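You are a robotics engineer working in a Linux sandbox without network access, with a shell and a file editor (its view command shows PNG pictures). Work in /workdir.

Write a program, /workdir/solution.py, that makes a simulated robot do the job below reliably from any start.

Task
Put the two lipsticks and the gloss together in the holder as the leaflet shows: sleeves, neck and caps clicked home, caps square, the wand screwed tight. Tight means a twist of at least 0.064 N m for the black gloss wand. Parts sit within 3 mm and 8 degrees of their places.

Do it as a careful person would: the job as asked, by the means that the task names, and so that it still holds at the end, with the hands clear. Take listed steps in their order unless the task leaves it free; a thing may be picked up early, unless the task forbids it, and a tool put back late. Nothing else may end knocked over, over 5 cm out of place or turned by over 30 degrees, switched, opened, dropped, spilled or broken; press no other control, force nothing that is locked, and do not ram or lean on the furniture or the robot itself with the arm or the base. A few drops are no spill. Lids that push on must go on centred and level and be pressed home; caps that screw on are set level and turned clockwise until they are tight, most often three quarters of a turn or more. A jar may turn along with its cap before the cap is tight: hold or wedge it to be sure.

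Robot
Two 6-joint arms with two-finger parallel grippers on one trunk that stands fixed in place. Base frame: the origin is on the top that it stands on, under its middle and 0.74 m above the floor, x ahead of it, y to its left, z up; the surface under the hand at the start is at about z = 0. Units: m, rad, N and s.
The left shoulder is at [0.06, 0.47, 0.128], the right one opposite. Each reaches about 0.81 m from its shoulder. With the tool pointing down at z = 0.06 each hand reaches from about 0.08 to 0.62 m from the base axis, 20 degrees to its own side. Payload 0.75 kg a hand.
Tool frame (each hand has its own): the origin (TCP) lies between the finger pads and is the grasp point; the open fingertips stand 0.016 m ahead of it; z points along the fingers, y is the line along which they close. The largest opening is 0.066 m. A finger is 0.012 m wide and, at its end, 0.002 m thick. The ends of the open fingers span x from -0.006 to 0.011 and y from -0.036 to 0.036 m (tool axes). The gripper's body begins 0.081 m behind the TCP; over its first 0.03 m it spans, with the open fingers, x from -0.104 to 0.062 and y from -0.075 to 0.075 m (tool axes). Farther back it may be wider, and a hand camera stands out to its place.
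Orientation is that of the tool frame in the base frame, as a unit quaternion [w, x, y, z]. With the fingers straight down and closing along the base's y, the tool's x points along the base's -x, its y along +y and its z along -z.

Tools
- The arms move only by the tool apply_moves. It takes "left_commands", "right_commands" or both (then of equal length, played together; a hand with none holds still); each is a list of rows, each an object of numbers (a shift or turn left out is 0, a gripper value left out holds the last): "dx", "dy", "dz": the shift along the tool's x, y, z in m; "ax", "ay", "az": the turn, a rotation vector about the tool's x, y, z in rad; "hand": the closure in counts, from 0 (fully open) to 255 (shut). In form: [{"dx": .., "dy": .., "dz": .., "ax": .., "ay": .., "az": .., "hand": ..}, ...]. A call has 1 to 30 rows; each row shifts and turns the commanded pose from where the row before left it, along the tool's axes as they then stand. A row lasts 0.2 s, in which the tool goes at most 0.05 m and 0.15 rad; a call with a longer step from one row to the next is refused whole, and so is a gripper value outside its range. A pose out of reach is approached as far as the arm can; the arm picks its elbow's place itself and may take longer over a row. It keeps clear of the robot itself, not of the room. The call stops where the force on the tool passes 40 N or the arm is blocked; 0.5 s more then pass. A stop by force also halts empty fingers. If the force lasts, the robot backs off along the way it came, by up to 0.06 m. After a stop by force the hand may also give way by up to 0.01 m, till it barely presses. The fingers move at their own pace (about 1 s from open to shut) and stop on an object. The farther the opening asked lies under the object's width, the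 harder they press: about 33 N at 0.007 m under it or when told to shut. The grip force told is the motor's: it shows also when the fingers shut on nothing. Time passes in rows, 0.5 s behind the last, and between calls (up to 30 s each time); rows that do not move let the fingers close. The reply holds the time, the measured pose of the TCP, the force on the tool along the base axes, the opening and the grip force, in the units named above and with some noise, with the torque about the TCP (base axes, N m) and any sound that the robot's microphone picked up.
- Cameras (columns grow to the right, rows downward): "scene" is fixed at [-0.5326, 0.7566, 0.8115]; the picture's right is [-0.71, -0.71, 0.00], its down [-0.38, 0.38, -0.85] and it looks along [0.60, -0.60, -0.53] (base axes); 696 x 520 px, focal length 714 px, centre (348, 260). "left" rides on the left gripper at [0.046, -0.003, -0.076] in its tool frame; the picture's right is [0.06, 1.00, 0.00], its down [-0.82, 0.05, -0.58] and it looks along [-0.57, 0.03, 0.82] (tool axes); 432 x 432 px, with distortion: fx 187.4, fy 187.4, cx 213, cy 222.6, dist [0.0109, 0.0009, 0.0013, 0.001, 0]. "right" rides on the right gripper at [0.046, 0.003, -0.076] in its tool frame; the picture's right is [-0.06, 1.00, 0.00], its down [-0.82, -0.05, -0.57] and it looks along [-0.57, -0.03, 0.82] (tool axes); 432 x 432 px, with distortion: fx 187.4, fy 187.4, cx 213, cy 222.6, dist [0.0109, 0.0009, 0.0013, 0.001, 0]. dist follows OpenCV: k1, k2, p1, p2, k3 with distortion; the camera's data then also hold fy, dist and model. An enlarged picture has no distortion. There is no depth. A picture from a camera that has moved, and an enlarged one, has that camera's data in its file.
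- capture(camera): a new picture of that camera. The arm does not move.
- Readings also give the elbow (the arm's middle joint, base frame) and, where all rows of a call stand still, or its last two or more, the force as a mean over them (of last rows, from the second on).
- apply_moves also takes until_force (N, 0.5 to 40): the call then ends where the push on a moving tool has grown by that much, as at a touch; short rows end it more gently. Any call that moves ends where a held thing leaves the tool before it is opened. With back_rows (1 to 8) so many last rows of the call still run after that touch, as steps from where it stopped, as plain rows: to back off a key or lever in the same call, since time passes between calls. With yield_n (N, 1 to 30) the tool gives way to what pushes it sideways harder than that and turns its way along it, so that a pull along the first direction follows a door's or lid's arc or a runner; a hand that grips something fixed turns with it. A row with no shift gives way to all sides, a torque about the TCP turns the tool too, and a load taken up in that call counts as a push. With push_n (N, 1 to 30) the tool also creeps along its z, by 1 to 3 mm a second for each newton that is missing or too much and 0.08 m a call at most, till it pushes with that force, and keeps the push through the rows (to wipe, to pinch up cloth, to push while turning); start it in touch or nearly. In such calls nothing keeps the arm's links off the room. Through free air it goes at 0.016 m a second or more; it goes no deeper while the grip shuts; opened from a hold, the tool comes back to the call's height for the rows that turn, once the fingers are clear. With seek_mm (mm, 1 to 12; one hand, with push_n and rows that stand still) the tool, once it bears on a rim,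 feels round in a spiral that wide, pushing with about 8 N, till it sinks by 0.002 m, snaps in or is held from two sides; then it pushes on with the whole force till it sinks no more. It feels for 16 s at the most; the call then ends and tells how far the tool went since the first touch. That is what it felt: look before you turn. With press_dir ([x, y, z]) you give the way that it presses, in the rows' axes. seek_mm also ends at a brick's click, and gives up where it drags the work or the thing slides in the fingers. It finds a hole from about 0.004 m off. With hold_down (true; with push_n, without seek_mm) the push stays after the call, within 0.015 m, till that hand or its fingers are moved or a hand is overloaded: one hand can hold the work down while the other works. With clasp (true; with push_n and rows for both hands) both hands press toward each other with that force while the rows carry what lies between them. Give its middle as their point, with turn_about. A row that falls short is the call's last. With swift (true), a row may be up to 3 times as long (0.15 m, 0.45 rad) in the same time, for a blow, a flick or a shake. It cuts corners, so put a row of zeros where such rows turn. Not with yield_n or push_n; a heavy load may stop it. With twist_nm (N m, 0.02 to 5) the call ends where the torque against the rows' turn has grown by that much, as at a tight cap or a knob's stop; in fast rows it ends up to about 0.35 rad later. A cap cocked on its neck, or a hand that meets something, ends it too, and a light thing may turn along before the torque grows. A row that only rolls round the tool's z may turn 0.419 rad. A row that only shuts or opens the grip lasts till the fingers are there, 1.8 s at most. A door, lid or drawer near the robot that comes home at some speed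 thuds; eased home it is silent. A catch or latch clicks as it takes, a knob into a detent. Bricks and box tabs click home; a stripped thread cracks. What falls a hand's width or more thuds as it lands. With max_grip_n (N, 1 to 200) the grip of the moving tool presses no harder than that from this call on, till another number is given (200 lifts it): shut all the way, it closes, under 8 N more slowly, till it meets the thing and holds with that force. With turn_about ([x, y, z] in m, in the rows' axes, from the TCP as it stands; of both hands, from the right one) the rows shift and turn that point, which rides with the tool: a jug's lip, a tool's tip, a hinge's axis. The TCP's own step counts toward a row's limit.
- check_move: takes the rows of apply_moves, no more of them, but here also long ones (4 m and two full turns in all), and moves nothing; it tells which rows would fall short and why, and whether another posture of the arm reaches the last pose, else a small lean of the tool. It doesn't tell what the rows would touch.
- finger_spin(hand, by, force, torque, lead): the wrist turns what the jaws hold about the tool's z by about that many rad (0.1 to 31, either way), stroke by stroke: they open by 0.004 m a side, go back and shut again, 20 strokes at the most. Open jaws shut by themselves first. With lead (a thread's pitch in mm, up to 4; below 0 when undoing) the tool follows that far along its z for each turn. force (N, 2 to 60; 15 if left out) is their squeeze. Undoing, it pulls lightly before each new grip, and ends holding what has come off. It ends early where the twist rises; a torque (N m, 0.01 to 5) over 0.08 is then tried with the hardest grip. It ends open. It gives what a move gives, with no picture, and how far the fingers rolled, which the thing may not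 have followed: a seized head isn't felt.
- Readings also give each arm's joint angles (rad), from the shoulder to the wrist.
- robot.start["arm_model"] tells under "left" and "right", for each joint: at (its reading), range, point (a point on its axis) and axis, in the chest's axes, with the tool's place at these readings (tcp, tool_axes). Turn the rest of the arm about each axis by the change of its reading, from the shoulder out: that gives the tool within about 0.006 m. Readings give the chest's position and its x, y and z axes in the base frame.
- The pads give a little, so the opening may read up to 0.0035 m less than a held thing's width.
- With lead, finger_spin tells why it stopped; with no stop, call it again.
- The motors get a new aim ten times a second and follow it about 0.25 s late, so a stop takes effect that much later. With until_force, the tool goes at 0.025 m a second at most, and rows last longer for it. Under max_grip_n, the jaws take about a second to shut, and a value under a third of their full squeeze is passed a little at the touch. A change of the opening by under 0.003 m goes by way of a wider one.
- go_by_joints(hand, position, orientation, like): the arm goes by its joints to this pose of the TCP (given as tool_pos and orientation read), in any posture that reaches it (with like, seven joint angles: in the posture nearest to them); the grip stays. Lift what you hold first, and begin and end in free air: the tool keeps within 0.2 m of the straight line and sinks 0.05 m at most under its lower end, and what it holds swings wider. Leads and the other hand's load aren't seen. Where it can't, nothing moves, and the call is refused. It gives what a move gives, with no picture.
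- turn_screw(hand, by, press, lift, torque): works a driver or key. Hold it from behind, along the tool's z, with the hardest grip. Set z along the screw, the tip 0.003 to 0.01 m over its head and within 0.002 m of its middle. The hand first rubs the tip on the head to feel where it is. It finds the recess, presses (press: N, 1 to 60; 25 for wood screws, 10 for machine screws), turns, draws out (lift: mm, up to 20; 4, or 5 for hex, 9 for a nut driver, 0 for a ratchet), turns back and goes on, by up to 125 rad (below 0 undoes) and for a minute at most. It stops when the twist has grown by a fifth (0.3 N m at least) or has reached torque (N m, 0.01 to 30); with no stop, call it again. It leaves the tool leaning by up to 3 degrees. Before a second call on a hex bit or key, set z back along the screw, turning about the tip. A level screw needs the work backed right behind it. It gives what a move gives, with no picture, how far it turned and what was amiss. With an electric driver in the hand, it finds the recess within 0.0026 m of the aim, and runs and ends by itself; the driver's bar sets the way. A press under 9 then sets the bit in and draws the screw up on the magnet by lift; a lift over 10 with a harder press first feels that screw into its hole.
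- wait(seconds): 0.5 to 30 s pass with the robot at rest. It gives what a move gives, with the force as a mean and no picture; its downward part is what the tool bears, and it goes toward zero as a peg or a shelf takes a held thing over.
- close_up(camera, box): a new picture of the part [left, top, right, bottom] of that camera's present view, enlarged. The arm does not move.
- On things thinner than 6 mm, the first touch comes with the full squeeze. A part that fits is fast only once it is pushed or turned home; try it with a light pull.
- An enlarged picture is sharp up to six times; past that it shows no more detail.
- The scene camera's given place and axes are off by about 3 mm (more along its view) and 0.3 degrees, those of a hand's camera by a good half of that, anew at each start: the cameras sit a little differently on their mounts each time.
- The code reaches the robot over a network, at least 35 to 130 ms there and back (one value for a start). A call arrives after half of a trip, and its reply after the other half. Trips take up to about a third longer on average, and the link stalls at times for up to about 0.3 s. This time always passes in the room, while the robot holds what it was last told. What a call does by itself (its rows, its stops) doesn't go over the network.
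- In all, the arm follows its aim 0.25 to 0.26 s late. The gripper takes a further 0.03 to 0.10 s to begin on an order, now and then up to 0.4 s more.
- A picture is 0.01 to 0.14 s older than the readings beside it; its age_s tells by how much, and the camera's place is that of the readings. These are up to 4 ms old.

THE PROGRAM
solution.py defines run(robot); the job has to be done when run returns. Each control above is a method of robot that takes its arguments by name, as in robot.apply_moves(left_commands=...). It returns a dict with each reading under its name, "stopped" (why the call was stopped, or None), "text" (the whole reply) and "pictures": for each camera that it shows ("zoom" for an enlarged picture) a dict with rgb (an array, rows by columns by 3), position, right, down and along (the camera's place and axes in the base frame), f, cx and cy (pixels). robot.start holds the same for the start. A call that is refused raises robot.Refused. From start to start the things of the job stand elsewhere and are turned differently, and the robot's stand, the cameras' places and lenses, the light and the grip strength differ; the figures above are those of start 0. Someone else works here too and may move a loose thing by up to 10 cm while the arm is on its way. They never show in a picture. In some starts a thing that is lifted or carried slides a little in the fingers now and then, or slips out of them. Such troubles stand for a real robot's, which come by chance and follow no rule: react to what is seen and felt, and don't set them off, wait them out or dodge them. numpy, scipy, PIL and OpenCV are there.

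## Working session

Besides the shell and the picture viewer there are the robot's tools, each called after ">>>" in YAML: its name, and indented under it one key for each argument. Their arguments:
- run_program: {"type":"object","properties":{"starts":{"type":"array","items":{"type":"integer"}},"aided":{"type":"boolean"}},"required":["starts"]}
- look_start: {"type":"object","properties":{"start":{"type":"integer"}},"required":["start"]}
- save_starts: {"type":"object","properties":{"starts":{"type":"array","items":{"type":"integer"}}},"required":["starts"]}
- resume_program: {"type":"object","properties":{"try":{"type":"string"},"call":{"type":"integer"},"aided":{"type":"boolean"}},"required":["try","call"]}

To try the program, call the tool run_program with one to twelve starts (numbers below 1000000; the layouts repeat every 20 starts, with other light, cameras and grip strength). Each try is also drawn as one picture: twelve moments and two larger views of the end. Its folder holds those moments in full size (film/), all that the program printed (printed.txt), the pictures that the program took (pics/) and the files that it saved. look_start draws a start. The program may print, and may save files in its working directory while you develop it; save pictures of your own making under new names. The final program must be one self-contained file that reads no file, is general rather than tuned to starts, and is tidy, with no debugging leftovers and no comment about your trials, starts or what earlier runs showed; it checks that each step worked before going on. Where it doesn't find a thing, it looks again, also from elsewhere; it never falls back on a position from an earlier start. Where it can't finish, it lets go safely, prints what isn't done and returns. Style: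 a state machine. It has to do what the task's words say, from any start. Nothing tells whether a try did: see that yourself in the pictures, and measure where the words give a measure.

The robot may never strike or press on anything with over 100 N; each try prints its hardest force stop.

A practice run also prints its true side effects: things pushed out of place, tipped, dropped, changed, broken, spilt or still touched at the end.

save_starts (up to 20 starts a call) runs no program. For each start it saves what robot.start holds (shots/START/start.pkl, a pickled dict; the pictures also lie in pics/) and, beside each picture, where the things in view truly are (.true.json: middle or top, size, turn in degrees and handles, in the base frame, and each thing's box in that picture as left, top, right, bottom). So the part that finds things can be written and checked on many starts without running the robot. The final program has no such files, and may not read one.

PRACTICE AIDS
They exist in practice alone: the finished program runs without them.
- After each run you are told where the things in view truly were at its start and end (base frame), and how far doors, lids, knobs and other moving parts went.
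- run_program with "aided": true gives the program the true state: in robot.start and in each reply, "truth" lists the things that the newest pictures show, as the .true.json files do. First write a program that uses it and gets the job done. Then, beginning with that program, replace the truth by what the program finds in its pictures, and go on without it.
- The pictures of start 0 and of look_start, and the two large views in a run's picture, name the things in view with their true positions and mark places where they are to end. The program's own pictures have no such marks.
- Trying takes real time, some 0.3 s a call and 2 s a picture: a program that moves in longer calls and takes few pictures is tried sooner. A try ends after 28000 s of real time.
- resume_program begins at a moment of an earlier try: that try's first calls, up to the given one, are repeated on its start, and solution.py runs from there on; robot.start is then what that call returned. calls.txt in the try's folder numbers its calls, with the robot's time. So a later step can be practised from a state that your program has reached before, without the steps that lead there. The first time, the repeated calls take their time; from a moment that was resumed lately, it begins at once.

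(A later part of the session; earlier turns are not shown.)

```bash
cd /workdir; cat src/a_geometry.py src/b_shapes.py src/e_arm.py
```

```text
"""Puts the two lipsticks and the gloss together in their holder.

The hands' cameras calibrate both arms against the work board and find the parts by fitting
models of them to edges and colours. A state machine then takes the parts in the leaflet's order:
it looks, plans a grasp, picks, stands a part up or passes it on where needed, inserts it and
checks the result.
"""
import copy
import itertools
import re
from collections import Counter
from dataclasses import dataclass, field
from functools import cached_property

import cv2
import numpy as np
from scipy import ndimage
from scipy.spatial.transform import Rotation

MM = 1e-3
DEG = np.pi / 180
UP = np.array([0.0, 0.0, 1.0])


# ---------------------------------------------------------------------------- poses

def dot(a, b):
    return np.einsum("...i,...i", a, b)


def unit(v):
    return v / np.sqrt(dot(v, v) + 1e-24)[..., None]


def turn(vector):
    """The rotation matrix of a rotation vector."""
    return cv2.Rodrigues(np.asarray(vector, float))[0]


def turn_vector(R):
    return Rotation.from_matrix(R).as_rotvec()


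def about_axis(angle, first, second):
    R = np.tile(np.eye(3), np.shape(angle) + (1, 1))
    R[..., first, first] = R[..., second, second] = np.cos(angle)
    R[..., second, first] = np.sin(angle)
    R[..., first, second] = -R[..., second, first]
    return R


def about_z(angle):
    return about_axis(angle, 0, 1)


def about_y(angle):
    return about_axis(angle, 2, 0)


def pose(position=(0, 0, 0), R=np.eye(3)):
    """A pose, or a stack of them."""
    T = np.tile(np.eye(4), np.broadcast_shapes(np.shape(position)[:-1], R.shape[:-2]) + (1, 1))
    T[..., :3, 3], T[..., :3, :3] = position, R
    return T


def inverse(T):
    return np.linalg.inv(T)


def carry(T, points):
    return (np.reshape(points, (-1, 3)) @ T[:3, :3].T + T[:3, 3]).reshape(np.shape(points))


def carry_each(poses, points):
    """The points under each of a stack of poses."""
    return points @ poses[:, :3, :3].transpose(0, 2, 1) + poses[:, None, :3, 3]


def nudged(T, step):
    """The pose shifted and turned along its own axes by six numbers."""
    return T @ pose(step[:3], turn(step[3:6]))


def shifted(T, shift):
    return pose(T[:3, 3] + shift, T[:3, :3])


def between(A, B, share):
    swing = turn_vector(A[:3, :3].T @ B[:3, :3])
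    return pose(A[:3, 3] + share * (B[:3, 3] - A[:3, 3]), A[:3, :3] @ turn(share * swing))


def flat_pose(x, y, yaw):
    return pose((x, y, 0), about_z(yaw))


def distance(A, B):
    return np.linalg.norm(A[:3, 3] - B[:3, 3])


def angle_between(a, b):
    return np.arccos(np.clip(a @ b, -1, 1))


def wrapped(angle, period=2 * np.pi):
    return (angle + period / 2) % period - period / 2


def tool_axes(heading, tilt=0.0):
    """Fingers down, the camera looking along the heading; a tilt swings the fingers that way."""
    return about_z(heading) @ about_y(np.pi - tilt)


# ---------------------------------------------------------------------------- arm geometry

UPPER_ARM, FOREARM, HAND_LENGTH, ELBOW_CRANK = 0.3059, 0.3, 0.1998, 0.196
JOINT_LOW = np.array([-2.0, -1.6, 0.5, -2.4, 0.3, -2.9])
JOINT_HIGH = np.array([2.6, 1.15, 2.9, 2.4, 2.12, 2.9])


class Linkage:
    """Waist, shoulder, elbow, forearm roll, wrist pitch and wrist roll of one arm."""

    def __init__(self, shoulder):
        self.shoulder = np.asarray(shoulder)
        self.sense = -np.sign(shoulder[1])

    def links(self, q):
        """The elbow, the wrist, the forearm's axes and the tool's axes, for joint angles or a stack of them."""
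        q = np.moveaxis(q, -1, 0)
        waist = about_z(self.sense * q[0])
        forearm = waist @ about_y(q[1] + q[2])
        elbow = self.shoulder + UPPER_ARM * (waist @ about_y(q[1] + ELBOW_CRANK))[..., 2]
        tool = forearm @ about_z(self.sense * q[3]) @ about_y(q[4]) @ about_z(self.sense * q[5])
        return elbow, elbow + FOREARM * forearm[..., 2], forearm, tool

    def tool(self, q):
        _, wrist, _, axes = self.links(q)
        return pose(wrist + HAND_LENGTH * axes[..., 2], axes)

    def joints(self, T):
        """The joint angles for a tool pose or a stack of them; out of reach, those of the stretched arm."""
        x, y, z = np.moveaxis(T[..., :3, 3] - HAND_LENGTH * T[..., :3, 2] - self.shoulder, -1, 0)
        span, azimuth, lean = np.sqrt(x * x + y * y + z * z), np.arctan2(y, x), np.arctan2(np.hypot(x, y), z)
        excess = UPPER_ARM ** 2 - FOREARM ** 2
        upper = lean - np.arccos(np.clip((span ** 2 + excess) / (2 * UPPER_ARM * span), -1, 1)) - ELBOW_CRANK
        fore = lean + np.arccos(np.clip((span ** 2 - excess) / (2 * FOREARM * span), -1, 1))
        M = about_y(-fore) @ about_z(-azimuth) @ T[..., :3, :3]
        return np.stack([self.sense * azimuth, upper, fore - upper,
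                         self.sense * np.arctan2(M[..., 1, 2], M[..., 0, 2]), np.arccos(np.clip(M[..., 2, 2], -1, 1)),
                         self.sense * np.arctan2(M[..., 2, 1], -M[..., 2, 0])], -1)

    def torques(self, q, point, force):
        """The joint torques that a force at a point of the hand makes."""
        elbow, wrist, forearm, tool = self.links(q)
        pitch_axis = (forearm @ about_z(self.sense * q[3]))[:, 1]
        axes = np.array([self.sense * UP, forearm[:, 1], forearm[:, 1],
                         self.sense * forearm[:, 2], pitch_axis, self.sense * tool[:, 2]])
        origins = np.array([self.shoulder, self.shoulder, elbow, wrist, wrist, wrist])
        return (np.cross(point - origins, force) * axes).sum(1)

    def weight(self, q):
        """The joint torques of the arm's own weight."""
        elbow, wrist, forearm, tool = self.links(q)
        outward = np.cross(forearm[:, 1], UP)
        load = self.torques(q, wrist + tool @ (-0.01, 0, 0.075), -8.8 * UP)
        load[1:3] += 1.0 * forearm[:, 2] @ outward
        load[1] += 11.6 * (elbow - self.shoulder) @ outward
        return load


# ---------------------------------------------------------------------------- shapes

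GREEN_INSIDE, GREEN_OUTSIDE, PAPER_INSIDE = (-1, 1, 0), (1, -1, 0), (-0.6, 0, 1)
BRIGHT_INSIDE, DARK_INSIDE, RED_INSIDE = (0.3, 0.1, 0.2), (-0.2, -0.2, -0.2), (1, -0.5, -0.5)


def rectangle_edges(x, y, z, size_x, size_y, step, corner, contrast):
    """Rows of point, tangent and contrast round a level rectangle; lengths in mm."""
    rows = []
    for nx, ny in ((1, 0), (0, 1), (-1, 0), (0, -1)):
        half = (size_y if nx else size_x) / 2 - corner
        for s in np.linspace(-half, half, max(2, int(2 * half / step) + 1)):
            point = (x + nx * size_x / 2 - ny * s, y + ny * size_y / 2 + nx * s, z)
            rows.append([*np.multiply(point, MM), -ny, nx, 0, *contrast])
    return rows


def circle_edges(x, y, z, radius, contrast):
    return [[(x + radius * np.cos(a)) * MM, (y + radius * np.sin(a)) * MM, z * MM,
             -np.sin(a), np.cos(a), 0, *contrast] for a in np.arange(12) * np.pi / 6]


class Drawing:
    """Fixed edges with a known change of colour across them; the first rows are the bold ones."""

    def __init__(self, bold, fine=()):
        self.rows = np.array([*bold, *fine], float)
        self.bold = len(bold)

    def edges(self, eye, coarse):
        rows = self.rows[:self.bold] if coarse else self.rows
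        return rows[:, :3], rows[:, 3:6], rows[:, 6:]


def block(x, y, top, size_x, size_y):
    """A box that stands on the table, as its pose and half sizes; lengths in mm."""
    return pose(np.array([x, y, top / 2]) * MM), np.array([size_x, size_y, top]) * MM / 2


BOX_CORNERS = np.array(list(itertools.product((-1, 1), repeat=3)))
BOARD_TOP, HOLDER_TOP = 8 * MM, 30 * MM
BOARD_SLAB = block(0, 0, 8, 240, 540)
BOARD_BLOCKS = [block(0, 182, 24, 34, 116), block(-75, -182, 24, 34, 116), block(5, -152, 24, 30, 30),
                block(80, -215, 70, 28, 28)]
BOARD = Drawing(
    rectangle_edges(0, 0, 7.2, 240, 539.8, 10, 15, GREEN_INSIDE)
    + rectangle_edges(0, 182, 24, 34.1, 116, 6, 4, BRIGHT_INSIDE)
    + rectangle_edges(-75, -182, 24, 34.1, 116, 6, 4, BRIGHT_INSIDE)
    + rectangle_edges(5, -152, 24, 30.1, 30.1, 6, 4, BRIGHT_INSIDE),
    [row for x, y, radius in ((0, 153, 8.45), (0, 211, 8.45), (-75, -153, 6.6), (-75, -211, 6.6), (5, -152, 6.6))
     for row in circle_edges(x, y, 24, radius, DARK_INSIDE)])

HOLDER_ON_BOARD = np.array([-10 * MM, 0, 0])
HOLDER_BLOCK = block(0, 0, 30, 70, 184)
HOLDER_LABELS = pose(np.array([-25, 0, 30]) * MM), np.array([7, 83, 0]) * MM
POCKET_PITCH = 58
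HOLDER = Drawing(
    rectangle_edges(0, 0, 30, 70, 184.2, 4, 4, GREEN_OUTSIDE),
    [row for k, mouth in ((1, 24.1), (0, 24.1), (-1, 21.3))
     for row in rectangle_edges(0, k * POCKET_PITCH, 30, mouth, mouth, 5, 4, DARK_INSIDE)
     + rectangle_edges(-25, k * POCKET_PITCH, 30, 13.2, 47.4, 3, 2, RED_INSIDE)])

LEAFLET_WIDTH, LEAFLET_HEIGHT, LEAFLET_LEAN = 420 * MM, 265 * MM, 0.51
LEAFLET_SLOPE = np.array([LEAFLET_LEAN, 0, 1])
LEAFLET = Drawing(
    [[2 * MM, y, 2 * MM, 0, -1, 0, *PAPER_INSIDE] for y in np.linspace(-0.2, 0.2, 41)]
    + [[*(z * LEAFLET_SLOPE + (0, side * LEAFLET_WIDTH / 2, 0)), *(-side * unit(LEAFLET_SLOPE)), *PAPER_INSIDE]
       for z in np.linspace(0.006, 0.06, 10) for side in (1, -1)])

FINGER_TIP = np.array([3.6, 0, 16]) * MM
FULL_OPENING = 66 * MM


def finger_section(back, opening):
    """The corners of the +y finger's section, that many mm behind its tip: outer, then inner."""
    near, far = 8.5 + 0.2 * back, -1.3 - 0.36 * back
    inner, outer = 0.1 * back, min(2.25 + 0.44 * back, 25)
    corners = np.array([[near, outer], [far, outer], [far, inner], [near, inner]])
    return np.c_[corners, np.full(4, 16 - back)] * MM + (0, opening / 2, 0)


def finger_drawing(opening):
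    """The fingertips' outline as the hand's own camera sees it."""
    tip, root = finger_section(0, opening), finger_section(24, opening)
    rows = []
    for start, end, count in ((root[0], tip[0], 10), (tip[3], tip[2], 5), (tip[2], root[2], 10)):
        for share in np.linspace(0.15, 0.85, count):
            point, tangent = start + share * (end - start), unit(end - start)
            rows.append([*point, *tangent, *DARK_INSIDE])
            rows.append([*point * (1, -1, 1), *tangent * (-1, 1, -1), *DARK_INSIDE])
    return Drawing(rows)


# ---------------------------------------------------------------------------- arms

SAG = np.array([0, 0.2, 0.1, 0.5, 0.25, 0]) * DEG  # per N m of the arm's weight
FRICTION = np.array([0.16, 0.42, 0.38, 0.12, 0.21, 0.12]) * DEG
LOAD_FRICTION = np.array([0, 0.105, 0, 0, 0, 0]) * DEG  # per N m
STIFFNESS = np.array([55, 265, 227, 10.4, 37, 10.4])  # N m per rad
FINE = 0.12 * DEG  # a joint is not driven against its friction for less
SCATTER = 0.25 * DEG  # of where a joint comes to rest
PICTURE_SIZE = 432


class Stopped(Exception):
    """The robot ended a move early."""


def row_of(step):
    return dict(zip(("dx", "dy", "dz", "ax", "ay", "az"), step.tolist()))


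class Arm:
    """One arm, steered in true poses, with its joints' sag and friction allowed for."""

    def __init__(self, robot, name, calibration, sounds):
        self.robot, self.name, self.calibration, self.sounds = robot, name, calibration, sounds
        model = robot.start["arm_model"][name]
        chest = np.array(robot.start["chest position"])
        self.linkage = Linkage(np.round(chest, 3) + model["point"][1])
        self.side = np.sign(self.linkage.shoulder[1])
        u, _, vt = np.linalg.svd(np.array(model["tool_axes"]).T)
        self.lens = View(robot.start["pictures"][name])
        self.mount = inverse(pose(chest + model["tcp"], u @ vt)) @ self.lens.pose
        self.trim = np.eye(4)  # what the last picture showed beyond the calibration
        self.failures = []  # joint angles at which a move went wrong
        self.read(robot.start)
        self.anchor()

    def read(self, reply):
        w, *xyz = reply[f"{self.name}_orientation"]
        self.q = self.linkage.joints(pose(reply[f"{self.name}_tool_pos"], Rotation.from_quat([*xyz, w]).as_matrix()))
        self.opening = reply[f"{self.name}_width"]
        self.sounds += re.findall(r"snap|pop", str(reply.get("heard", "")))

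    def anchor(self):
        """Takes note that the robot now holds the arm where it is."""
        self.aim = self.q - self.rest_band(self.q)[0]

    @property
    def tool(self):
        return self.trim @ self.calibration.true_tool(self, self.q, self.calibration.errors(self))

    @property
    def empty(self):
        return self.opening < 2 * MM

    @property
    def offsets(self):
        return self.calibration.errors(self)[:6]

    @property
    def camera_in_tool(self):
        return nudged(self.mount, self.calibration.errors(self)[10:])

    def joints(self, T):
        """The readings at which the tool truly has that pose."""
        q = self.linkage.joints(inverse(self.trim) @ T) - self.offsets
        q[1:5] -= self.calibration.errors(self)[6:10] * (self.linkage.weight(q)[1:5] - USUAL_LOAD)
        return q

    def rest_band(self, q):
        """The middle and half width of the range, off their aim, in which the joints come to rest."""
        load = self.linkage.weight(q)
        return SAG * load, FRICTION + LOAD_FRICTION * np.abs(load)

    def rows_to(self, aim):
        """The rows that take the commanded pose to that of these joint angles."""
        for count in itertools.count(int(np.abs(aim - self.aim).max() / 0.145) + 1):
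            poses = self.linkage.tool(np.linspace(self.aim, aim, count + 1))
            steps = inverse(poses[:-1]) @ poses[1:]
            steps = np.c_[steps[:, :3, 3], turn_vector(steps[:, :3, :3])]
            if (np.linalg.norm(steps.reshape(-1, 2, 3), axis=2) < (0.049, 0.148)).all():
                self.aim = aim
                return [row_of(step) for step in steps]

    def command(self, rows, **options):
        reply = self.robot.apply_moves(**{f"{self.name}_commands": rows}, **options)
        self.read(reply)
        return reply

    def send(self, rows, **options):
        for k in range(0, len(rows), 30):
            reply = self.command(rows[k:k + 30], **options)
            if reply["stopped"] or "out of reach" in reply["text"]:
                self.anchor()
                raise Stopped(reply["stopped"] or "a pose is out of reach")

    def follow(self, path, learn=True):
        """Runs through a list of joint readings, and learns from where it ends."""
        rows, last, expected, lean = [], self.q, self.q, 0
        for q in path:
            sag, friction = self.rest_band(q)
            lean = np.clip(lean + (q - last) / FINE, -1, 1)
            aim = q - sag + friction * lean
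            expected = np.clip(expected, aim + sag - friction, aim + sag + friction)
            rows += self.rows_to(aim)
            last = q
        self.send(rows)
        if learn:
            miss = self.q - expected
            self.aim = self.aim + miss - 0.65 * miss.clip(-SCATTER, SCATTER)

    def move(self, goal, step=0.012):
        """Goes to a pose in a straight line, easing in and out."""
        start = self.tool
        swing = np.linalg.norm(turn_vector(start[:3, :3].T @ goal[:3, :3]))
        count = int(1.5 * max(distance(start, goal) / step, swing / 0.12)) + 1
        shares = (1 - np.cos(np.linspace(0, np.pi, count + 1)[1:])) / 2
        self.follow([self.joints(between(start, goal, share)) for share in shares])

    def eased(self, path, step=0.04):
        """Joint readings along a path, one for each row, easing in and out."""
        path = np.array(path)
        shifts = np.linalg.norm(np.diff(self.linkage.tool(path)[:, :3, 3], axis=0), axis=1)
        rows = np.r_[0, np.maximum(shifts / step, np.abs(np.diff(path, axis=0)).max(1) / 0.12).cumsum()]
        shares = np.linspace(0, 1, int(np.ceil(1.25 * rows[-1])) + 1)[1:]
        shares -= np.sin(2 * np.pi * shares) / (8 * np.pi)
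        return np.stack([np.interp(shares * rows[-1], rows, column) for column in path.T], 1)

    def miss(self, goal, point, height=1.0):
        """How far a point of the hand, or one a finger's length from it, is off; that share of its height counts."""
        shift = (carry(self.tool, point) - carry(goal, point)) * (1, 1, height)
        return max(np.linalg.norm(shift), 0.05 * np.linalg.norm(turn_vector(goal[:3, :3].T @ self.tool[:3, :3])))

    def settle(self, goal, tolerance, point, height=1.0, tries=3):
        """Corrects the pose in free air till a point of the hand is that near to its place."""
        for _ in range(tries):
            if self.miss(goal, point, height) > tolerance:
                self.follow([self.joints(goal)])

    def press(self, point, force):
        """Adds a downward force at a point of the hand, without shifting the hand sideways."""
        self.send(self.rows_to(self.aim + self.linkage.torques(self.q, point, -force * UP) / STIFFNESS))

    def rest(self):
        """Takes the drive off the joints, so that they do not creep on."""
        self.follow([self.q], learn=False)

    def feel_for_hole(self, way):
        """Feels round on the rim that the held part bears on, and pushes it that way where it passes."""
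        way = way @ self.tool[:3, :3]
        if not self.command([{"dz": 0}] * 5, push_n=12, seek_mm=3, press_dir=way.tolist())["stopped"]:
            self.command([row_of(2 * MM * way)] * 5, until_force=1)  # only a stop takes the push off
        self.anchor()

    def roll(self, angle, count, **options):
        """Turns the wrist alone, clockwise, in so many rows; false if a twist given as an option ends that."""
        self.aim = self.aim + self.linkage.sense * angle * np.eye(6)[5]
        try:
            self.send([{"az": angle / count}] * count, **options)
        except Stopped as stop:
            if "torque grew" not in str(stop):
                raise
            return False
        return True

    def set_opening(self, opening, force=200):
        self.send([{"hand": int(round(255 * np.clip(1 - opening / FULL_OPENING, 0, 1)))}], max_grip_n=force)

    def photograph(self, bodies, box=(0, 0, PICTURE_SIZE, PICTURE_SIZE)):
        """A view from the hand's camera, placed by the board where the bodies don't hide it."""
        view = View(self.robot.close_up(camera=self.name, box=[int(b) for b in box])["pictures"]["zoom"])
        return self.place_view(view, bodies)

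    def place_view(self, view, bodies=()):
        q = self.linkage.joints(view.pose @ inverse(self.mount))
        self.calibration.update(self, view, q, bodies)
        tool = self.calibration.true_tool(self, q, self.calibration.errors(self))
        self.trim = view.pose @ inverse(tool @ self.camera_in_tool)
        return view

    def zoom_at(self, points, bodies, least=36):
        """An enlarged view of some points, of at least so many pixels round them."""
        pixels = self.lens.pixels(carry(inverse(self.tool @ self.camera_in_tool), points))
        half = int(np.clip(np.ptp(pixels, axis=0).max() / 2 + least / 3, least, 120))
        middle = ((pixels.min(0) + pixels.max(0)) // 2).clip(half, PICTURE_SIZE - half)
        return self.photograph(bodies, (*(middle - half), *(middle + half)))
```

```bash
cd /workdir; cat src/b_solids.py src/f_scene.py
```

```text
class Solid:
    """A part's shape: sections (bottom, top, width) along z from its foot, in mm, square or round.

    bores are the widths and heights of its openings, slant is the slope of a cut top,
    ridges are the heights of a thread's turns, and lying are the tilts at which it rests on its side.
    """

    def __init__(self, sections, square=False, bores=(), slant=0.0, ridges=(), lying=(90,)):
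        self.sections = np.array(sections, float) * MM
        self.square, self.slant, self.rests = square, slant, np.array([0, 180, *lying]) * DEG
        self.length, self.width = self.sections[:, 1].max(), self.sections[:, 2].max()
        rows = [[*(self.sections[-1, 2] / 2 * out + z * MM * UP), *np.cross(UP, out), *out, *out, 3 * MM, 0.5]
                for z in ridges for out in compass(12)]
        self.texture, flanks = len(rows), []
        for bottom, top, width in self.sections:
            rows += (self.box_rows if square else self.rim_rows)(bottom, top, width / 2)
            heights, step = spaced(bottom, top - slant * width / 2, 5 * MM)
            flanks += [(z, width / 2, side, step) for z in heights for side in (1, -1) if not square]
        self.bores = np.reshape(bores, (-1, 2)) * MM
        for width, z in self.bores:
            radius, facing = width / 2, UP if z > 0 else -UP
            rows += [[*(radius * out + z * UP), *np.cross(UP, out), *facing, *facing, radius * np.pi / 6, 2.2]
                     for out in compass(12)]
        self.rows, self.flanks = np.array(rows), np.array(flanks).reshape(-1, 4)
        self.hull = self.surface(12 * MM)
        self.core = np.array([0.3 * width * out + z * UP for bottom, top, width in self.sections if width > 8 * MM
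                              for z in spaced(bottom, top - slant * width / 2, 12 * MM)[0] for out in compass(4)])
        self.middle = (self.core[0, 2] + self.core[-1, 2]) / 2 * UP

    @staticmethod
    def box_rows(bottom, top, half):
        """Rows of point, tangent, both faces' normals, length and weight as an inner edge."""
        rows, edge = [], half - EDGE_ROUNDING
        for out in compass(4):
            along = np.cross(UP, out)
            places, step = spaced(-half + MM, half - MM, 5 * MM)
            rows += [[*(edge * out + s * along + (z - EDGE_ROUNDING * facing) * UP), *along, *out, *(facing * UP),
                      step, 0.4] for s in places for z, facing in ((bottom, -1), (top, 1))]
            heights, step = spaced(bottom + MM, top - MM, 6 * MM)
            rows += [[*(edge * (out + along) + z * UP), *UP, *out, *along, step, 0.3] for z in heights]
        return rows

    def rim_rows(self, bottom, top, radius):
        rows = []
        for out in compass(12):
            along = np.cross(UP, out)
            rows.append([*(radius * out + bottom * UP), *along, *out, *-UP, radius * np.pi / 6, 0.5])
            rows.append([*(radius * out + (top + self.slant * radius * (out[0] - 1)) * UP),
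                         *unit(along + self.slant * along[0] * UP), *out, *unit(UP - (self.slant, 0, 0)),
                         radius * np.pi / 6, 0.5])
        return rows

    def above(self, height):
        """The same solid, showing only above that height on its axis."""
        upper = copy.copy(self)
        upper.rows, upper.core = self.rows[self.rows[:, 2] > height], self.core[self.core[:, 2] > height]
        upper.flanks = self.flanks[self.flanks[:, 0] > height]
        return upper

    def outline(self, eyes):
        """For eyes in the part's frame: the edges' points, tangents and seen lengths, and which are outline."""
        count = len(eyes)
        sight = unit(eyes[:, None] - self.rows[:, :3])
        first, second = dot(sight, self.rows[:, 6:9]), dot(sight, self.rows[:, 9:12])
        inner = np.minimum(first, second) > 0
        weights = np.clip(8 * np.maximum(first, second), 0, 1) * np.where(inner, self.rows[:, 13], 1)
        weights *= self.rows[:, 12] * np.sqrt(1.0001 - dot(sight, self.rows[:, 3:6]) ** 2)
        points, tangents = (np.broadcast_to(self.rows[:, k:k + 3], sight.shape) for k in (0, 3))
        if not self.square:
            z, radius, side, step = self.flanks.T
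            reach = np.maximum(np.hypot(eyes[:, :1], eyes[:, 1:2]), radius)
            bearing = np.arctan2(eyes[:, 1:2], eyes[:, :1]) + side * np.arccos(radius / reach)
            flank = np.stack([radius * np.cos(bearing), radius * np.sin(bearing), np.tile(z, (count, 1))], 2)
            points = np.concatenate([points, flank], 1)
            tangents = np.concatenate([tangents, np.broadcast_to(UP, flank.shape)], 1)
            weights = np.c_[weights, step * (reach - radius) / np.hypot(reach, eyes[:, 2:] - z)]
            inner = np.c_[inner, np.zeros(flank.shape[:2], bool)]
        if len(self.sections) > 1:
            ray = eyes[:, None] - points
            for bottom, top, width in self.sections:
                for level in (bottom, top):
                    share = (level - points[..., 2]) / (ray[..., 2] + 1e-9)
                    x, y = (points[..., k] + share * ray[..., k] for k in (0, 1))
                    weights *= (share < 1e-4) | (x * x + y * y > (width / 2 - 0.4 * MM) ** 2)
        return points, tangents, weights, ~inner

    def edges(self, eye, coarse):
        points, tangents, weights, outer = (a[0] for a in self.outline(eye[None]))
        seen = (weights > 0.7 * MM) & (outer | (not coarse))
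        seen[:self.texture] = False
        return points[seen], tangents[seen], None

    def surface(self, step):
        """Points all over the surface, about that far apart."""
        points = []
        for bottom, top, width in self.sections:
            ring = compass(8 * int(np.pi * width / step / 8 + 1)) * width / 2
            if self.square:
                ring *= width / 2 / np.abs(ring).max(1, keepdims=True)
            tops = top + self.slant * (ring[:, :1] - width / 2)
            points += [ring + (bottom + share * (tops - bottom)) * UP
                       for share in np.linspace(0, 1, int((top - bottom) / step) + 2)]
            points += [ring[::2] / 2 + z * UP for z in (bottom, top - self.slant * width / 2)]
        return np.vstack(points)

    def clearance(self, points):
        """How far points in the part's frame lie outside it."""
        side = np.abs(points[..., :2]).max(-1) if self.square else np.linalg.norm(points[..., :2], axis=-1)
        gaps = []
        for bottom, top, width in self.sections:
            a, b = side - width / 2, np.abs(points[..., 2] - (bottom + top) / 2) - (top - bottom) / 2
            gaps.append(np.hypot(np.maximum(a, 0), np.maximum(b, 0)) + np.minimum(np.maximum(a, b), 0))
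        return np.min(gaps, 0)


def spaced(low, high, step):
    """The middles of equal pieces of a range, and their length."""
    count = max(2, round((high - low) / step))
    return low + (np.arange(count) + 0.5) * (high - low) / count, (high - low) / count


def compass(count):
    angles = np.arange(count) * 2 * np.pi / count
    return np.stack([np.cos(angles), np.sin(angles), np.zeros(count)], 1)


EDGE_ROUNDING = 0.2 * MM
CASE = Solid([(0, 24, 22)], square=True, bores=[(16.4, 24)])
TUBE = Solid([(0, 66, 19)], square=True, bores=[(12.9, 66)])
SLEEVE = Solid([(0, 48, 15.7)], bores=[(13.5, 48)])
BULLET = Solid([(0, 36, 11.8)], slant=0.62)
CAP = Solid([(0, 51, 22)], square=True, bores=[(17.5, 0)])
NECK = Solid([(0, 8, 12), (8, 12, 18), (12, 22, 12.4)], bores=[(7, 0), (9.9, 22)], ridges=(15, 17.5, 20),
             lying=[105])
WAND = Solid([(0, 10, 5), (10, 54, 3.4), (54, 88, 19)], lying=(83, 90))


# ---------------------------------------------------------------------------- the scene

CELL = 3 * MM
POSTS = [(0, 0, 0.052, 0.11), (0, 0, 0.025, 0.6),  # the robot's trunk and shoulders: x, y, radius and height
         *((0.06, y, radius, height) for y in (0.47, -0.47) for radius, height in ((0.105, 0.01), (0.072, 0.2)))]
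KEEP_OUT = [(0.06, y, 0.11, 0.2) for y in (0.47, -0.47)]  # the room that the robot keeps free round its shoulders
CLUTTER_HEIGHT = 35 * MM
COLOURLESS = ("plain", "black")
SEATS = {  # in mm: the height of a part's foot in its seat, and how far it goes down to get there
    CASE: (18, 12), TUBE: (18, 12), SLEEVE: (24, 18), BULLET: (52, 20), CAP: (42, 46), NECK: (76, 8), WAND: (38, 60)}
CLICKING = {SLEEVE: 2, CAP: 6, NECK: 3}  # the parts that click home, and how many presses each is given
WAND_STAND = pose(np.array([80, -215, 16]) * MM)


@dataclass(eq=False)
class Part:
    name: str
    solid: Solid
    colour: str
    pocket: int  # counted from the holder's middle toward its left
    pose: np.ndarray = None  # of its foot, None while it is held or lost
    views: list = field(default_factory=list)  # those that show it at this pose
    rival: np.ndarray = None  # a pose with the ends changed over that the views allow as well
    certainty: float = 0.0  # by how much the views spoke for this way round
    socket: np.ndarray = None  # the pose of the socket that it stands in, if any
    detours: list = field(default_factory=list)  # the poses in which it has been put down on its way

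    @property
    def middle(self):
        return carry(self.pose, self.solid.middle)

    @property
    def hull(self):
        return carry(self.pose, self.solid.hull)

    @property
    def depth(self):
        """How far it goes into or over what is under it."""
        return SEATS[self.solid][1] * MM

    @property
    def sunk(self):
        """How much of it its socket hides."""
        return {CAP: 0, WAND: WAND.sections[-1, 0]}.get(self.solid, self.depth)

    def put(self, T, socket=None):
        self.pose, self.views, self.rival, self.socket = T, [], None, socket


def leaflet_parts():
    """The parts, in the leaflet's order."""
    return [Part("garnet case", CASE, "garnet", 1), Part("petal case", CASE, "petal", 0),
            Part("gloss tube", TUBE, "coral", -1),
            Part("gold sleeve", SLEEVE, "gold", 1), Part("silver sleeve", SLEEVE, "plain", 0),
            Part("garnet bullet", BULLET, "garnet", 1), Part("petal bullet", BULLET, "petal", 0),
            Part("garnet cap", CAP, "garnet", 1), Part("petal cap", CAP, "petal", 0),
            Part("wiper neck", NECK, "plain", -1), Part("gloss wand", WAND, "black", -1)]


def box_clearance(box, points):
    T, half = box
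    gap = np.abs(carry(inverse(T), points)) - half
    return np.linalg.norm(np.maximum(gap, 0), axis=-1) + np.minimum(gap.max(-1), 0)


def post_clearance(points, posts=POSTS):
    return np.min([np.maximum(np.hypot(points[..., 0] - x, points[..., 1] - y) - radius, points[..., 2] - height)
                   for x, y, radius, height in posts], 0)


class Scene:
    """The fixed things on the table and the parts' last known places."""

    def __init__(self, calibration, parts):
        self.calibration, self.parts = calibration, parts
        self.leaflet = None
        self.clutter = np.zeros(2), np.ones((1, 1))

    @property
    def blocks(self):
        board, holder = self.calibration.board, (self.calibration.holder @ HOLDER_BLOCK[0], HOLDER_BLOCK[1])
        return [(board @ T, half) for T, half in [BOARD_SLAB, *BOARD_BLOCKS]] + [holder]

    def floor(self, points, inset=0.0):
        """The height of the table, the board or a block under points that lie at least so far inside its edge."""
        x, y = points[..., 0].copy(), points[..., 1].copy()
        level = np.zeros(x.shape)
        for T, half in self.blocks:
            wide, long = (np.abs(a * x + b * y + c) < size - inset for (a, b, _, c), size in zip(inverse(T), half[:2]))
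            level[wide & long] = 2 * half[2]
        return level

    def leaflet_clearance(self, points):
        x, y, z = np.moveaxis(carry(inverse(self.leaflet), points), -1, 0)
        before = (LEAFLET_LEAN * z - x) / np.hypot(1, LEAFLET_LEAN)
        return np.maximum(np.maximum(before, np.abs(y) - LEAFLET_WIDTH / 2), z - LEAFLET_HEIGHT)

    def clutter_gap(self, points):
        """How far points lie, seen from above, from the large things beside the board."""
        corner, gaps = self.clutter
        return sample(gaps, (points[..., 1::-1] - corner[::-1]) / CELL)

    def others(self, part=None):
        return [other for other in self.parts if other is not part and other.pose is not None]

    def clearance(self, points, skip=None, floor=True):
        """How far points lie from all things but the skipped part; the clutter is soft and never quite in the way."""
        gaps = [self.leaflet_clearance(points), post_clearance(points, POSTS + KEEP_OUT)]
        gaps += [box_clearance(box, points) for box in self.blocks[not floor:]] + [points[..., 2]] * floor
        gaps += [part.solid.clearance(carry(inverse(part.pose), points)) for part in self.others(skip)]
        gaps += [np.maximum(self.clutter_gap(points), points[..., 2] - CLUTTER_HEIGHT).clip(2 * MM)]
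        return np.min(gaps, 0)

    def seat(self, part):
        return self.calibration.holder @ pose((0, part.pocket * POCKET_PITCH * MM, SEATS[part.solid][0] * MM))

    def in_seat(self, part, T):
        """Whether the part, at that pose, is at least half way into its seat."""
        return distance(T, self.seat(part)) < part.depth / 2

    def vacant(self, part, T):
        """Whether the part can have that pose without lying in another thing."""
        core = carry(T, part.solid.core)
        return min(self.leaflet_clearance(core).min(), post_clearance(core * (1, 1, 0)).min()) > 0 and all(
            other.solid.clearance(carry(inverse(other.pose), core)).min() > 0
            and part.solid.clearance(carry(inverse(T) @ other.pose, other.solid.core)).min() > 0
            for other in self.others(part))

    def lookalikes(self, view, colour):
        """The pixels of fixed things that share a part's colour."""
        mask = np.zeros(view.hidden.shape, np.uint8)
        view.cover(mask, carry(self.leaflet, [z * LEAFLET_SLOPE + (0, y, 0) for z in np.linspace(0, LEAFLET_HEIGHT, 6)
                                              for y in np.linspace(-0.5, 0.5, 9) * LEAFLET_WIDTH]))
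        for x, y, radius, height in POSTS if colour in COLOURLESS else []:
            view.cover(mask, np.vstack([radius * compass(12) + (x, y, z) for z in (0, min(height, 0.12))]))
        labels = self.calibration.holder @ HOLDER_LABELS[0], HOLDER_LABELS[1]
        for T, half in self.blocks[1:] if colour == "plain" else [labels]:
            view.cover(mask, carry(T, BOX_CORNERS * half))
        return cv2.dilate(mask, np.ones((5, 5), np.uint8))

    def rested(self, solid, poses):
        """The poses moved up or down till the solid lies on what is under it."""
        points = carry_each(poses, solid.hull)
        poses = poses.copy()
        poses[:, 2, 3] += (self.floor(points, 2.5 * MM) - points[..., 2]).max(1)
        return poses

    def find_leaflet(self, views):
        """Places the leaflet by the border between its paper and the table."""
        board = self.calibration.board
        border = LEAFLET.rows[:, :3]
        inward = 3 * MM * np.where(LEAFLET.rows[:, 3:4] == 0, LEAFLET_SLOPE, -np.sign(border) * (0, 1, 0))

        def contrast(place):
            T = board @ flat_pose(*place)
            total = 0
            for view in views:
                inside, outside = view.project(carry(T, [border + inward, border - inward]))
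                paper = sample(view.tint("plain"), inside) * sample(view.tint("ground"), outside)
                total += (paper * view.shows(inside)).sum()
            return total

        place = (0.15, 0, 0)
        for xs, ys, yaws in ((np.arange(-0.03, 0.12, 0.003), [0], np.arange(-6, 7, 1.5) * DEG),
                             ([0], np.arange(-0.2, 0.2, 0.004), [0])):
            along = about_z(place[2])[:2, :2]
            place = max((place + np.r_[along @ (x, y), yaw] for x in xs for y in ys for yaw in yaws), key=contrast)
        start = board @ flat_pose(*place)
        x, _, _ = adjust(lambda poses, reach: [Match(v, LEAFLET, T, reach) for v, T in zip(views, poses)],
                         lambda x: [inverse(v.pose) @ start @ flat_pose(*x) for v in views],
                         np.zeros(3), about_zero(5 * MM, 5 * MM, 2 * DEG), (6, 4, 3))
        self.leaflet = start @ flat_pose(*x)
```

>>> run_program:
  starts: [715,716,717,718,719,720]

```text
start 715: the program ran to its end; ended at 808 s after 612 calls; force stops 0; side effects: none; picture: runs/060_start715/film.png
truly, at the start (base frame, m): garnet lipstick case middle [0.447, -0.055, 0.011], turned 66.0 degrees; garnet lipstick bullet middle [0.358, -0.302, 0.006], turned 180.0 degrees; petal lipstick case middle [0.384, 0.293, 0.012], turned -156.0 degrees; petal lipstick bullet middle [0.403, -0.142, 0.026], turned 96.0 degrees; coral gloss tube middle [0.265, -0.344, 0.033], turned 113.0 degrees; gold twist sleeve middle [0.15, 0.079, 0.024], turned -138.0 degrees; garnet lipstick cap middle [0.196, 0.054, 0.034], turned -129.0 degrees; silver twist sleeve middle [0.445, 0.076, 0.024], turned -78.0 degrees; petal lipstick cap middle [0.136, 0.219, 0.026], turned -92.0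 degrees; white wiper neck middle [0.421, -0.357, 0.008], turned 129.0 degrees; black gloss wand middle [0.38, -0.225, 0.06], turned 90.0 degrees; steel lipstick holder middle [0.29, -0.01, 0.019], turned -90.0 degrees; green work board middle [0.3, -0.01, 0.035], turned -90.0 degrees; lip set leaflet middle [0.565, -0.01, 0.133], turned -90.0 degrees; white wash cloth middle [0.255, -0.442, 0.019]
truly, at the end (base frame, m): garnet lipstick case middle [0.29, 0.048, 0.03], turned 0.0 degrees; petal lipstick case middle [0.29, -0.01, 0.03], turned -90.0 degrees; petal lipstick bullet middle [0.29, -0.01, 0.07], turned 65.0 degrees; coral gloss tube middle [0.29, -0.068, 0.051], turned 88.0 degrees; garnet lipstick cap middle [0.29, 0.048, 0.068], turned -90.0 degrees; silver twist sleeve middle [0.29, -0.01, 0.048], turned 49.0 degrees; petal lipstick cap middle [0.29, -0.01, 0.068], turned 0.0 degrees; black gloss wand middle [0.29, -0.068, 0.078], turned -34.0 degrees; white wash cloth middle [0.255, -0.442, 0.019]; lilac tray middle [0.39, -0.705, 0.018], turned -90.0 degrees
The set is together.

start 716: the program ran to its end; ended at 751 s after 571 calls; force stops 0; side effects: none; picture: runs/060_start716/film.png
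truly, at the start (base frame, m): garnet lipstick case middle [0.431, -0.124, 0.02], turned -155.0 degrees; garnet lipstick bullet middle [0.195, -0.243, 0.018], turned 131.0 degrees; petal lipstick case middle [0.428, -0.007, 0.02], turned -37.0 degrees; petal lipstick bullet middle [0.363, -0.345, 0.018], turned 95.0 degrees; coral gloss tube middle [0.316, -0.255, 0.041], turned -143.0 degrees; gold twist sleeve middle [0.492, 0.187, 0.024], turned -76.0 degrees; garnet lipstick cap middle [0.247, -0.123, 0.034], turned -136.0 degrees; silver twist sleeve middle [0.493, 0.047, 0.024], turned -100.0 degrees; petal lipstick cap middle [0.12, -0.007, 0.026], turned 169.0 degrees; white wiper neck middle [0.162, 0.044, 0.008], turned -143.0 degrees; black gloss wand middle [0.43, -0.275, 0.06], turned 90.0 degrees; steel lipstick holder middle [0.34, -0.06, 0.019], turned -90.0 degrees; green work board middle [0.35, -0.06, 0.035], turned -90.0 degrees; lip set leaflet middle [0.615, -0.06, 0.133], turned -90.0 degrees; white wash cloth middle [0.305, -0.492, 0.019]
truly, at the end (base frame, m): garnet lipstick case middle [0.34, -0.001, 0.03], turned -90.0 degrees; petal lipstick case middle [0.34, -0.059, 0.03], turned -90.0 degrees; coral gloss tube middle [0.34, -0.118, 0.051], turned 178.0 degrees; garnet lipstick cap middle [0.34, -0.001, 0.068], turned -180.0 degrees; silver twist sleeve middle [0.34, -0.059, 0.048], turned -104.0 degrees; petal lipstick cap middle [0.34, -0.059, 0.068], turned 90.0 degrees; black gloss wand middle [0.34, -0.118, 0.078], turned -3.0 degrees; white wash cloth middle [0.305, -0.492, 0.019]
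The set is together.

start 717: the program ran to its end; ended at 631 s after 490 calls; force stops 0; side effects: none; picture: runs/060_start717/film.png
truly, at the start (base frame, m): garnet lipstick case middle [0.154, 0.286, 0.012], turned -157.0 degrees; garnet lipstick bullet middle [0.406, -0.077, 0.026], turned -121.0 degrees; petal lipstick case middle [0.187, 0.073, 0.02], turned 154.0 degrees; petal lipstick bullet middle [0.376, -0.074, 0.026], turned 178.0 degrees; coral gloss tube middle [0.143, -0.012, 0.033], turned 81.0 degrees; gold twist sleeve middle [0.461, 0.235, 0.024], turned -44.0 degrees; garnet lipstick cap middle [0.253, 0.209, 0.034], turned 49.0 degrees; silver twist sleeve middle [0.403, 0.297, 0.024], turned 51.0 degrees; petal lipstick cap middle [0.197, 0.001, 0.034], turned -96.0 degrees; white wiper neck middle [0.373, 0.038, 0.019], turned -33.0 degrees; black gloss wand middle [0.38, -0.225, 0.06], turned 90.0 degrees; steel lipstick holder middle [0.29, -0.01, 0.019], turned -90.0 degrees; green work board middle [0.3, -0.01, 0.035], turned -90.0 degrees; lip set leaflet middle [0.555, -0.049, 0.133], turned -92.0 degrees; white wash cloth middle [0.255, -0.442, 0.019]
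truly, at the end (base frame, m): garnet lipstick case middle [0.29, 0.048, 0.03], turned -90.0 degrees; garnet lipstick bullet middle [0.29, 0.048, 0.07], turned -154.0 degrees; petal lipstick case middle [0.291, -0.01, 0.03], turned 90.0 degrees; petal lipstick bullet middle [0.291, -0.009, 0.07], turned 141.0 degrees; coral gloss tube middle [0.29, -0.068, 0.051], turned -2.0 degrees; gold twist sleeve middle [0.29, 0.048, 0.048], turned -37.0 degrees; garnet lipstick cap middle [0.29, 0.048, 0.068], turned 89.0 degrees; silver twist sleeve middle [0.291, -0.01, 0.048], turned 67.0 degrees; petal lipstick cap middle [0.291, -0.01, 0.068], turned 180.0 degrees; white wiper neck middle [0.29, -0.068, 0.087], turned -180.0 degrees; black gloss wand middle [0.29, -0.068, 0.078], turned -23.0 degrees; white wash cloth middle [0.255, -0.442, 0.019]; lip set leaflet middle [0.555, -0.049, 0.133], turned -92.0 degrees
The set is together.

start 718: the program ran to its end; ended at 733 s after 554 calls; force stops 0; side effects: none; picture: runs/060_start718/film.png
truly, at the start (base frame, m): garnet lipstick case middle [0.306, 0.243, 0.02], turned -98.0 degrees; garnet lipstick bullet middle [0.271, -0.253, 0.026], turned -108.0 degrees; petal lipstick case middle [0.166, 0.148, 0.015], turned -87.0 degrees; petal lipstick bullet middle [0.446, -0.275, 0.018], turned -104.0 degrees; coral gloss tube middle [0.354, -0.152, 0.041], turned -156.0 degrees; gold twist sleeve middle [0.401, 0.243, 0.032], turned 83.0 degrees; garnet lipstick cap middle [0.278, -0.154, 0.034], turned 92.0 degrees; silver twist sleeve middle [0.122, 0.055, 0.024], turned -149.0 degrees; petal lipstick cap middle [0.265, 0.187, 0.034], turned -37.0 degrees; white wiper neck middle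 [0.216, -0.093, 0.019], turned -178.0 degrees; black gloss wand middle [0.38, -0.225, 0.06], turned 90.0 degrees; steel lipstick holder middle [0.29, -0.01, 0.019], turned -90.0 degrees; green work board middle [0.3, -0.01, 0.035], turned -90.0 degrees; lip set leaflet middle [0.536, -0.02, 0.133], turned -89.0 degrees; white wash cloth middle [0.255, -0.442, 0.019]
truly, at the end (base frame, m): garnet lipstick case middle [0.29, 0.048, 0.03], turned 0.0 degrees; petal lipstick case middle [0.29, -0.01, 0.03], turned -90.0 degrees; coral gloss tube middle [0.29, -0.068, 0.051], turned 178.0 degrees; gold twist sleeve middle [0.29, 0.048, 0.048], turned 109.0 degrees; garnet lipstick cap middle [0.29, 0.048, 0.068], turned -180.0 degrees; petal lipstick cap middle [0.29, -0.01, 0.068], turned 0.0 degrees; white wiper neck middle [0.29, -0.068, 0.087], turned 37.0 degrees; black gloss wand middle [0.29, -0.068, 0.078], turned -20.0 degrees; white wash cloth middle [0.255, -0.442, 0.019]; lilac tray middle [0.39, -0.705, 0.018], turned -90.0 degrees
The set is together.

start 719: the program ran to its end; ended at 662 s after 520 calls; force stops 0; side effects: none; picture: runs/060_start719/film.png
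truly, at the start (base frame, m): garnet lipstick case middle [0.13, -0.015, 0.012], turned 164.0 degrees; garnet lipstick bullet middle [0.435, -0.077, 0.026], turned 136.0 degrees; petal lipstick case middle [0.249, 0.071, 0.02], turned -161.0 degrees; petal lipstick bullet middle [0.297, -0.296, 0.018], turned -21.0 degrees; coral gloss tube middle [0.348, -0.297, 0.033], turned -21.0 degrees; gold twist sleeve middle [0.389, 0.176, 0.032], turned 28.0 degrees; garnet lipstick cap middle [0.492, -0.036, 0.021], turned 90.0 degrees; silver twist sleeve middle [0.187, 0.024, 0.024], turned 0.0 degrees; petal lipstick cap middle [0.238, -0.047, 0.034], turned 49.0 degrees; white wiper neck middle [0.435, -0.323, 0.011], turned 1.0 degrees; black gloss wand middle [0.43, -0.225, 0.06], turned 90.0 degrees; steel lipstick holder middle [0.34, -0.01, 0.019], turned -90.0 degrees; green work board middle [0.35, -0.01, 0.035], turned -90.0 degrees; lip set leaflet middle [0.607, -0.025, 0.133], turned -90.0 degrees; white wash cloth middle [0.305, -0.442, 0.019]
truly, at the end (base frame, m): garnet lipstick case middle [0.34, 0.048, 0.03], turned -180.0 degrees; petal lipstick case middle [0.34, -0.01, 0.03], turned -90.0 degrees; coral gloss tube middle [0.34, -0.068, 0.051], turned -92.0 degrees; gold twist sleeve middle [0.34, 0.048, 0.048], turned 61.0 degrees; garnet lipstick cap middle [0.34, 0.048, 0.068], turned 90.0 degrees; petal lipstick cap middle [0.34, -0.01, 0.068], turned 0.0 degrees; white wiper neck middle [0.34, -0.068, 0.087], turned -84.0 degrees; black gloss wand middle [0.34, -0.068, 0.078], turned -19.0 degrees; white wash cloth middle [0.305, -0.442, 0.019]; lilac tray middle [0.44, -0.705, 0.018], turned -90.0 degrees
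The set is together.

start 720: the program ran to its end; ended at 790 s after 575 calls; force stops 0; side effects: none; picture: runs/060_start720/film.png
truly, at the start (base frame, m): garnet lipstick case middle [0.395, 0.019, 0.02], turned -33.0 degrees; garnet lipstick bullet middle [0.441, -0.069, 0.006], turned 90.0 degrees; petal lipstick case middle [0.112, 0.07, 0.012], turned 87.0 degrees; petal lipstick bullet middle [0.191, 0.038, 0.026], turned -68.0 degrees; coral gloss tube middle [0.396, -0.298, 0.033], turned -126.0 degrees; gold twist sleeve middle [0.268, 0.229, 0.032], turned 100.0 degrees; garnet lipstick cap middle [0.322, 0.275, 0.026], turned 13.0 degrees; silver twist sleeve middle [0.125, 0.006, 0.024], turned 162.0 degrees; petal lipstick cap middle [0.158, 0.239, 0.026], turned 1.0 degrees; white wiper neck middle [0.218, -0.058, 0.019], turned -131.0 degrees; black gloss wand middle [0.38, -0.225, 0.06], turned 90.0 degrees; steel lipstick holder middle [0.29, -0.01, 0.019], turned -90.0 degrees; green work board middle [0.3, -0.01, 0.035], turned -90.0 degrees; lip set leaflet middle [0.559, 0.019, 0.133], turned -90.0 degrees; white wash cloth middle [0.255, -0.442, 0.019]
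truly, at the end (base frame, m): garnet lipstick case middle [0.29, 0.048, 0.03], turned 0.0 degrees; garnet lipstick bullet middle [0.291, 0.048, 0.07], turned -114.0 degrees; petal lipstick case middle [0.29, -0.01, 0.03], turned 90.0 degrees; coral gloss tube middle [0.29, -0.068, 0.051], turned 178.0 degrees; gold twist sleeve middle [0.29, 0.048, 0.048], turned 138.0 degrees; garnet lipstick cap middle [0.29, 0.048, 0.068], turned 90.0 degrees; petal lipstick cap middle [0.29, -0.01, 0.068], turned 90.0 degrees; white wiper neck middle [0.29, -0.068, 0.087], turned 87.0 degrees; black gloss wand middle [0.29, -0.068, 0.078], turned -16.0 degrees; white wash cloth middle [0.255, -0.442, 0.019]; lilac tray middle [0.39, -0.705, 0.018], turned -90.0 degrees; lip set leaflet middle [0.559, 0.019, 0.133], turned -90.0 degrees
The set is together.
```

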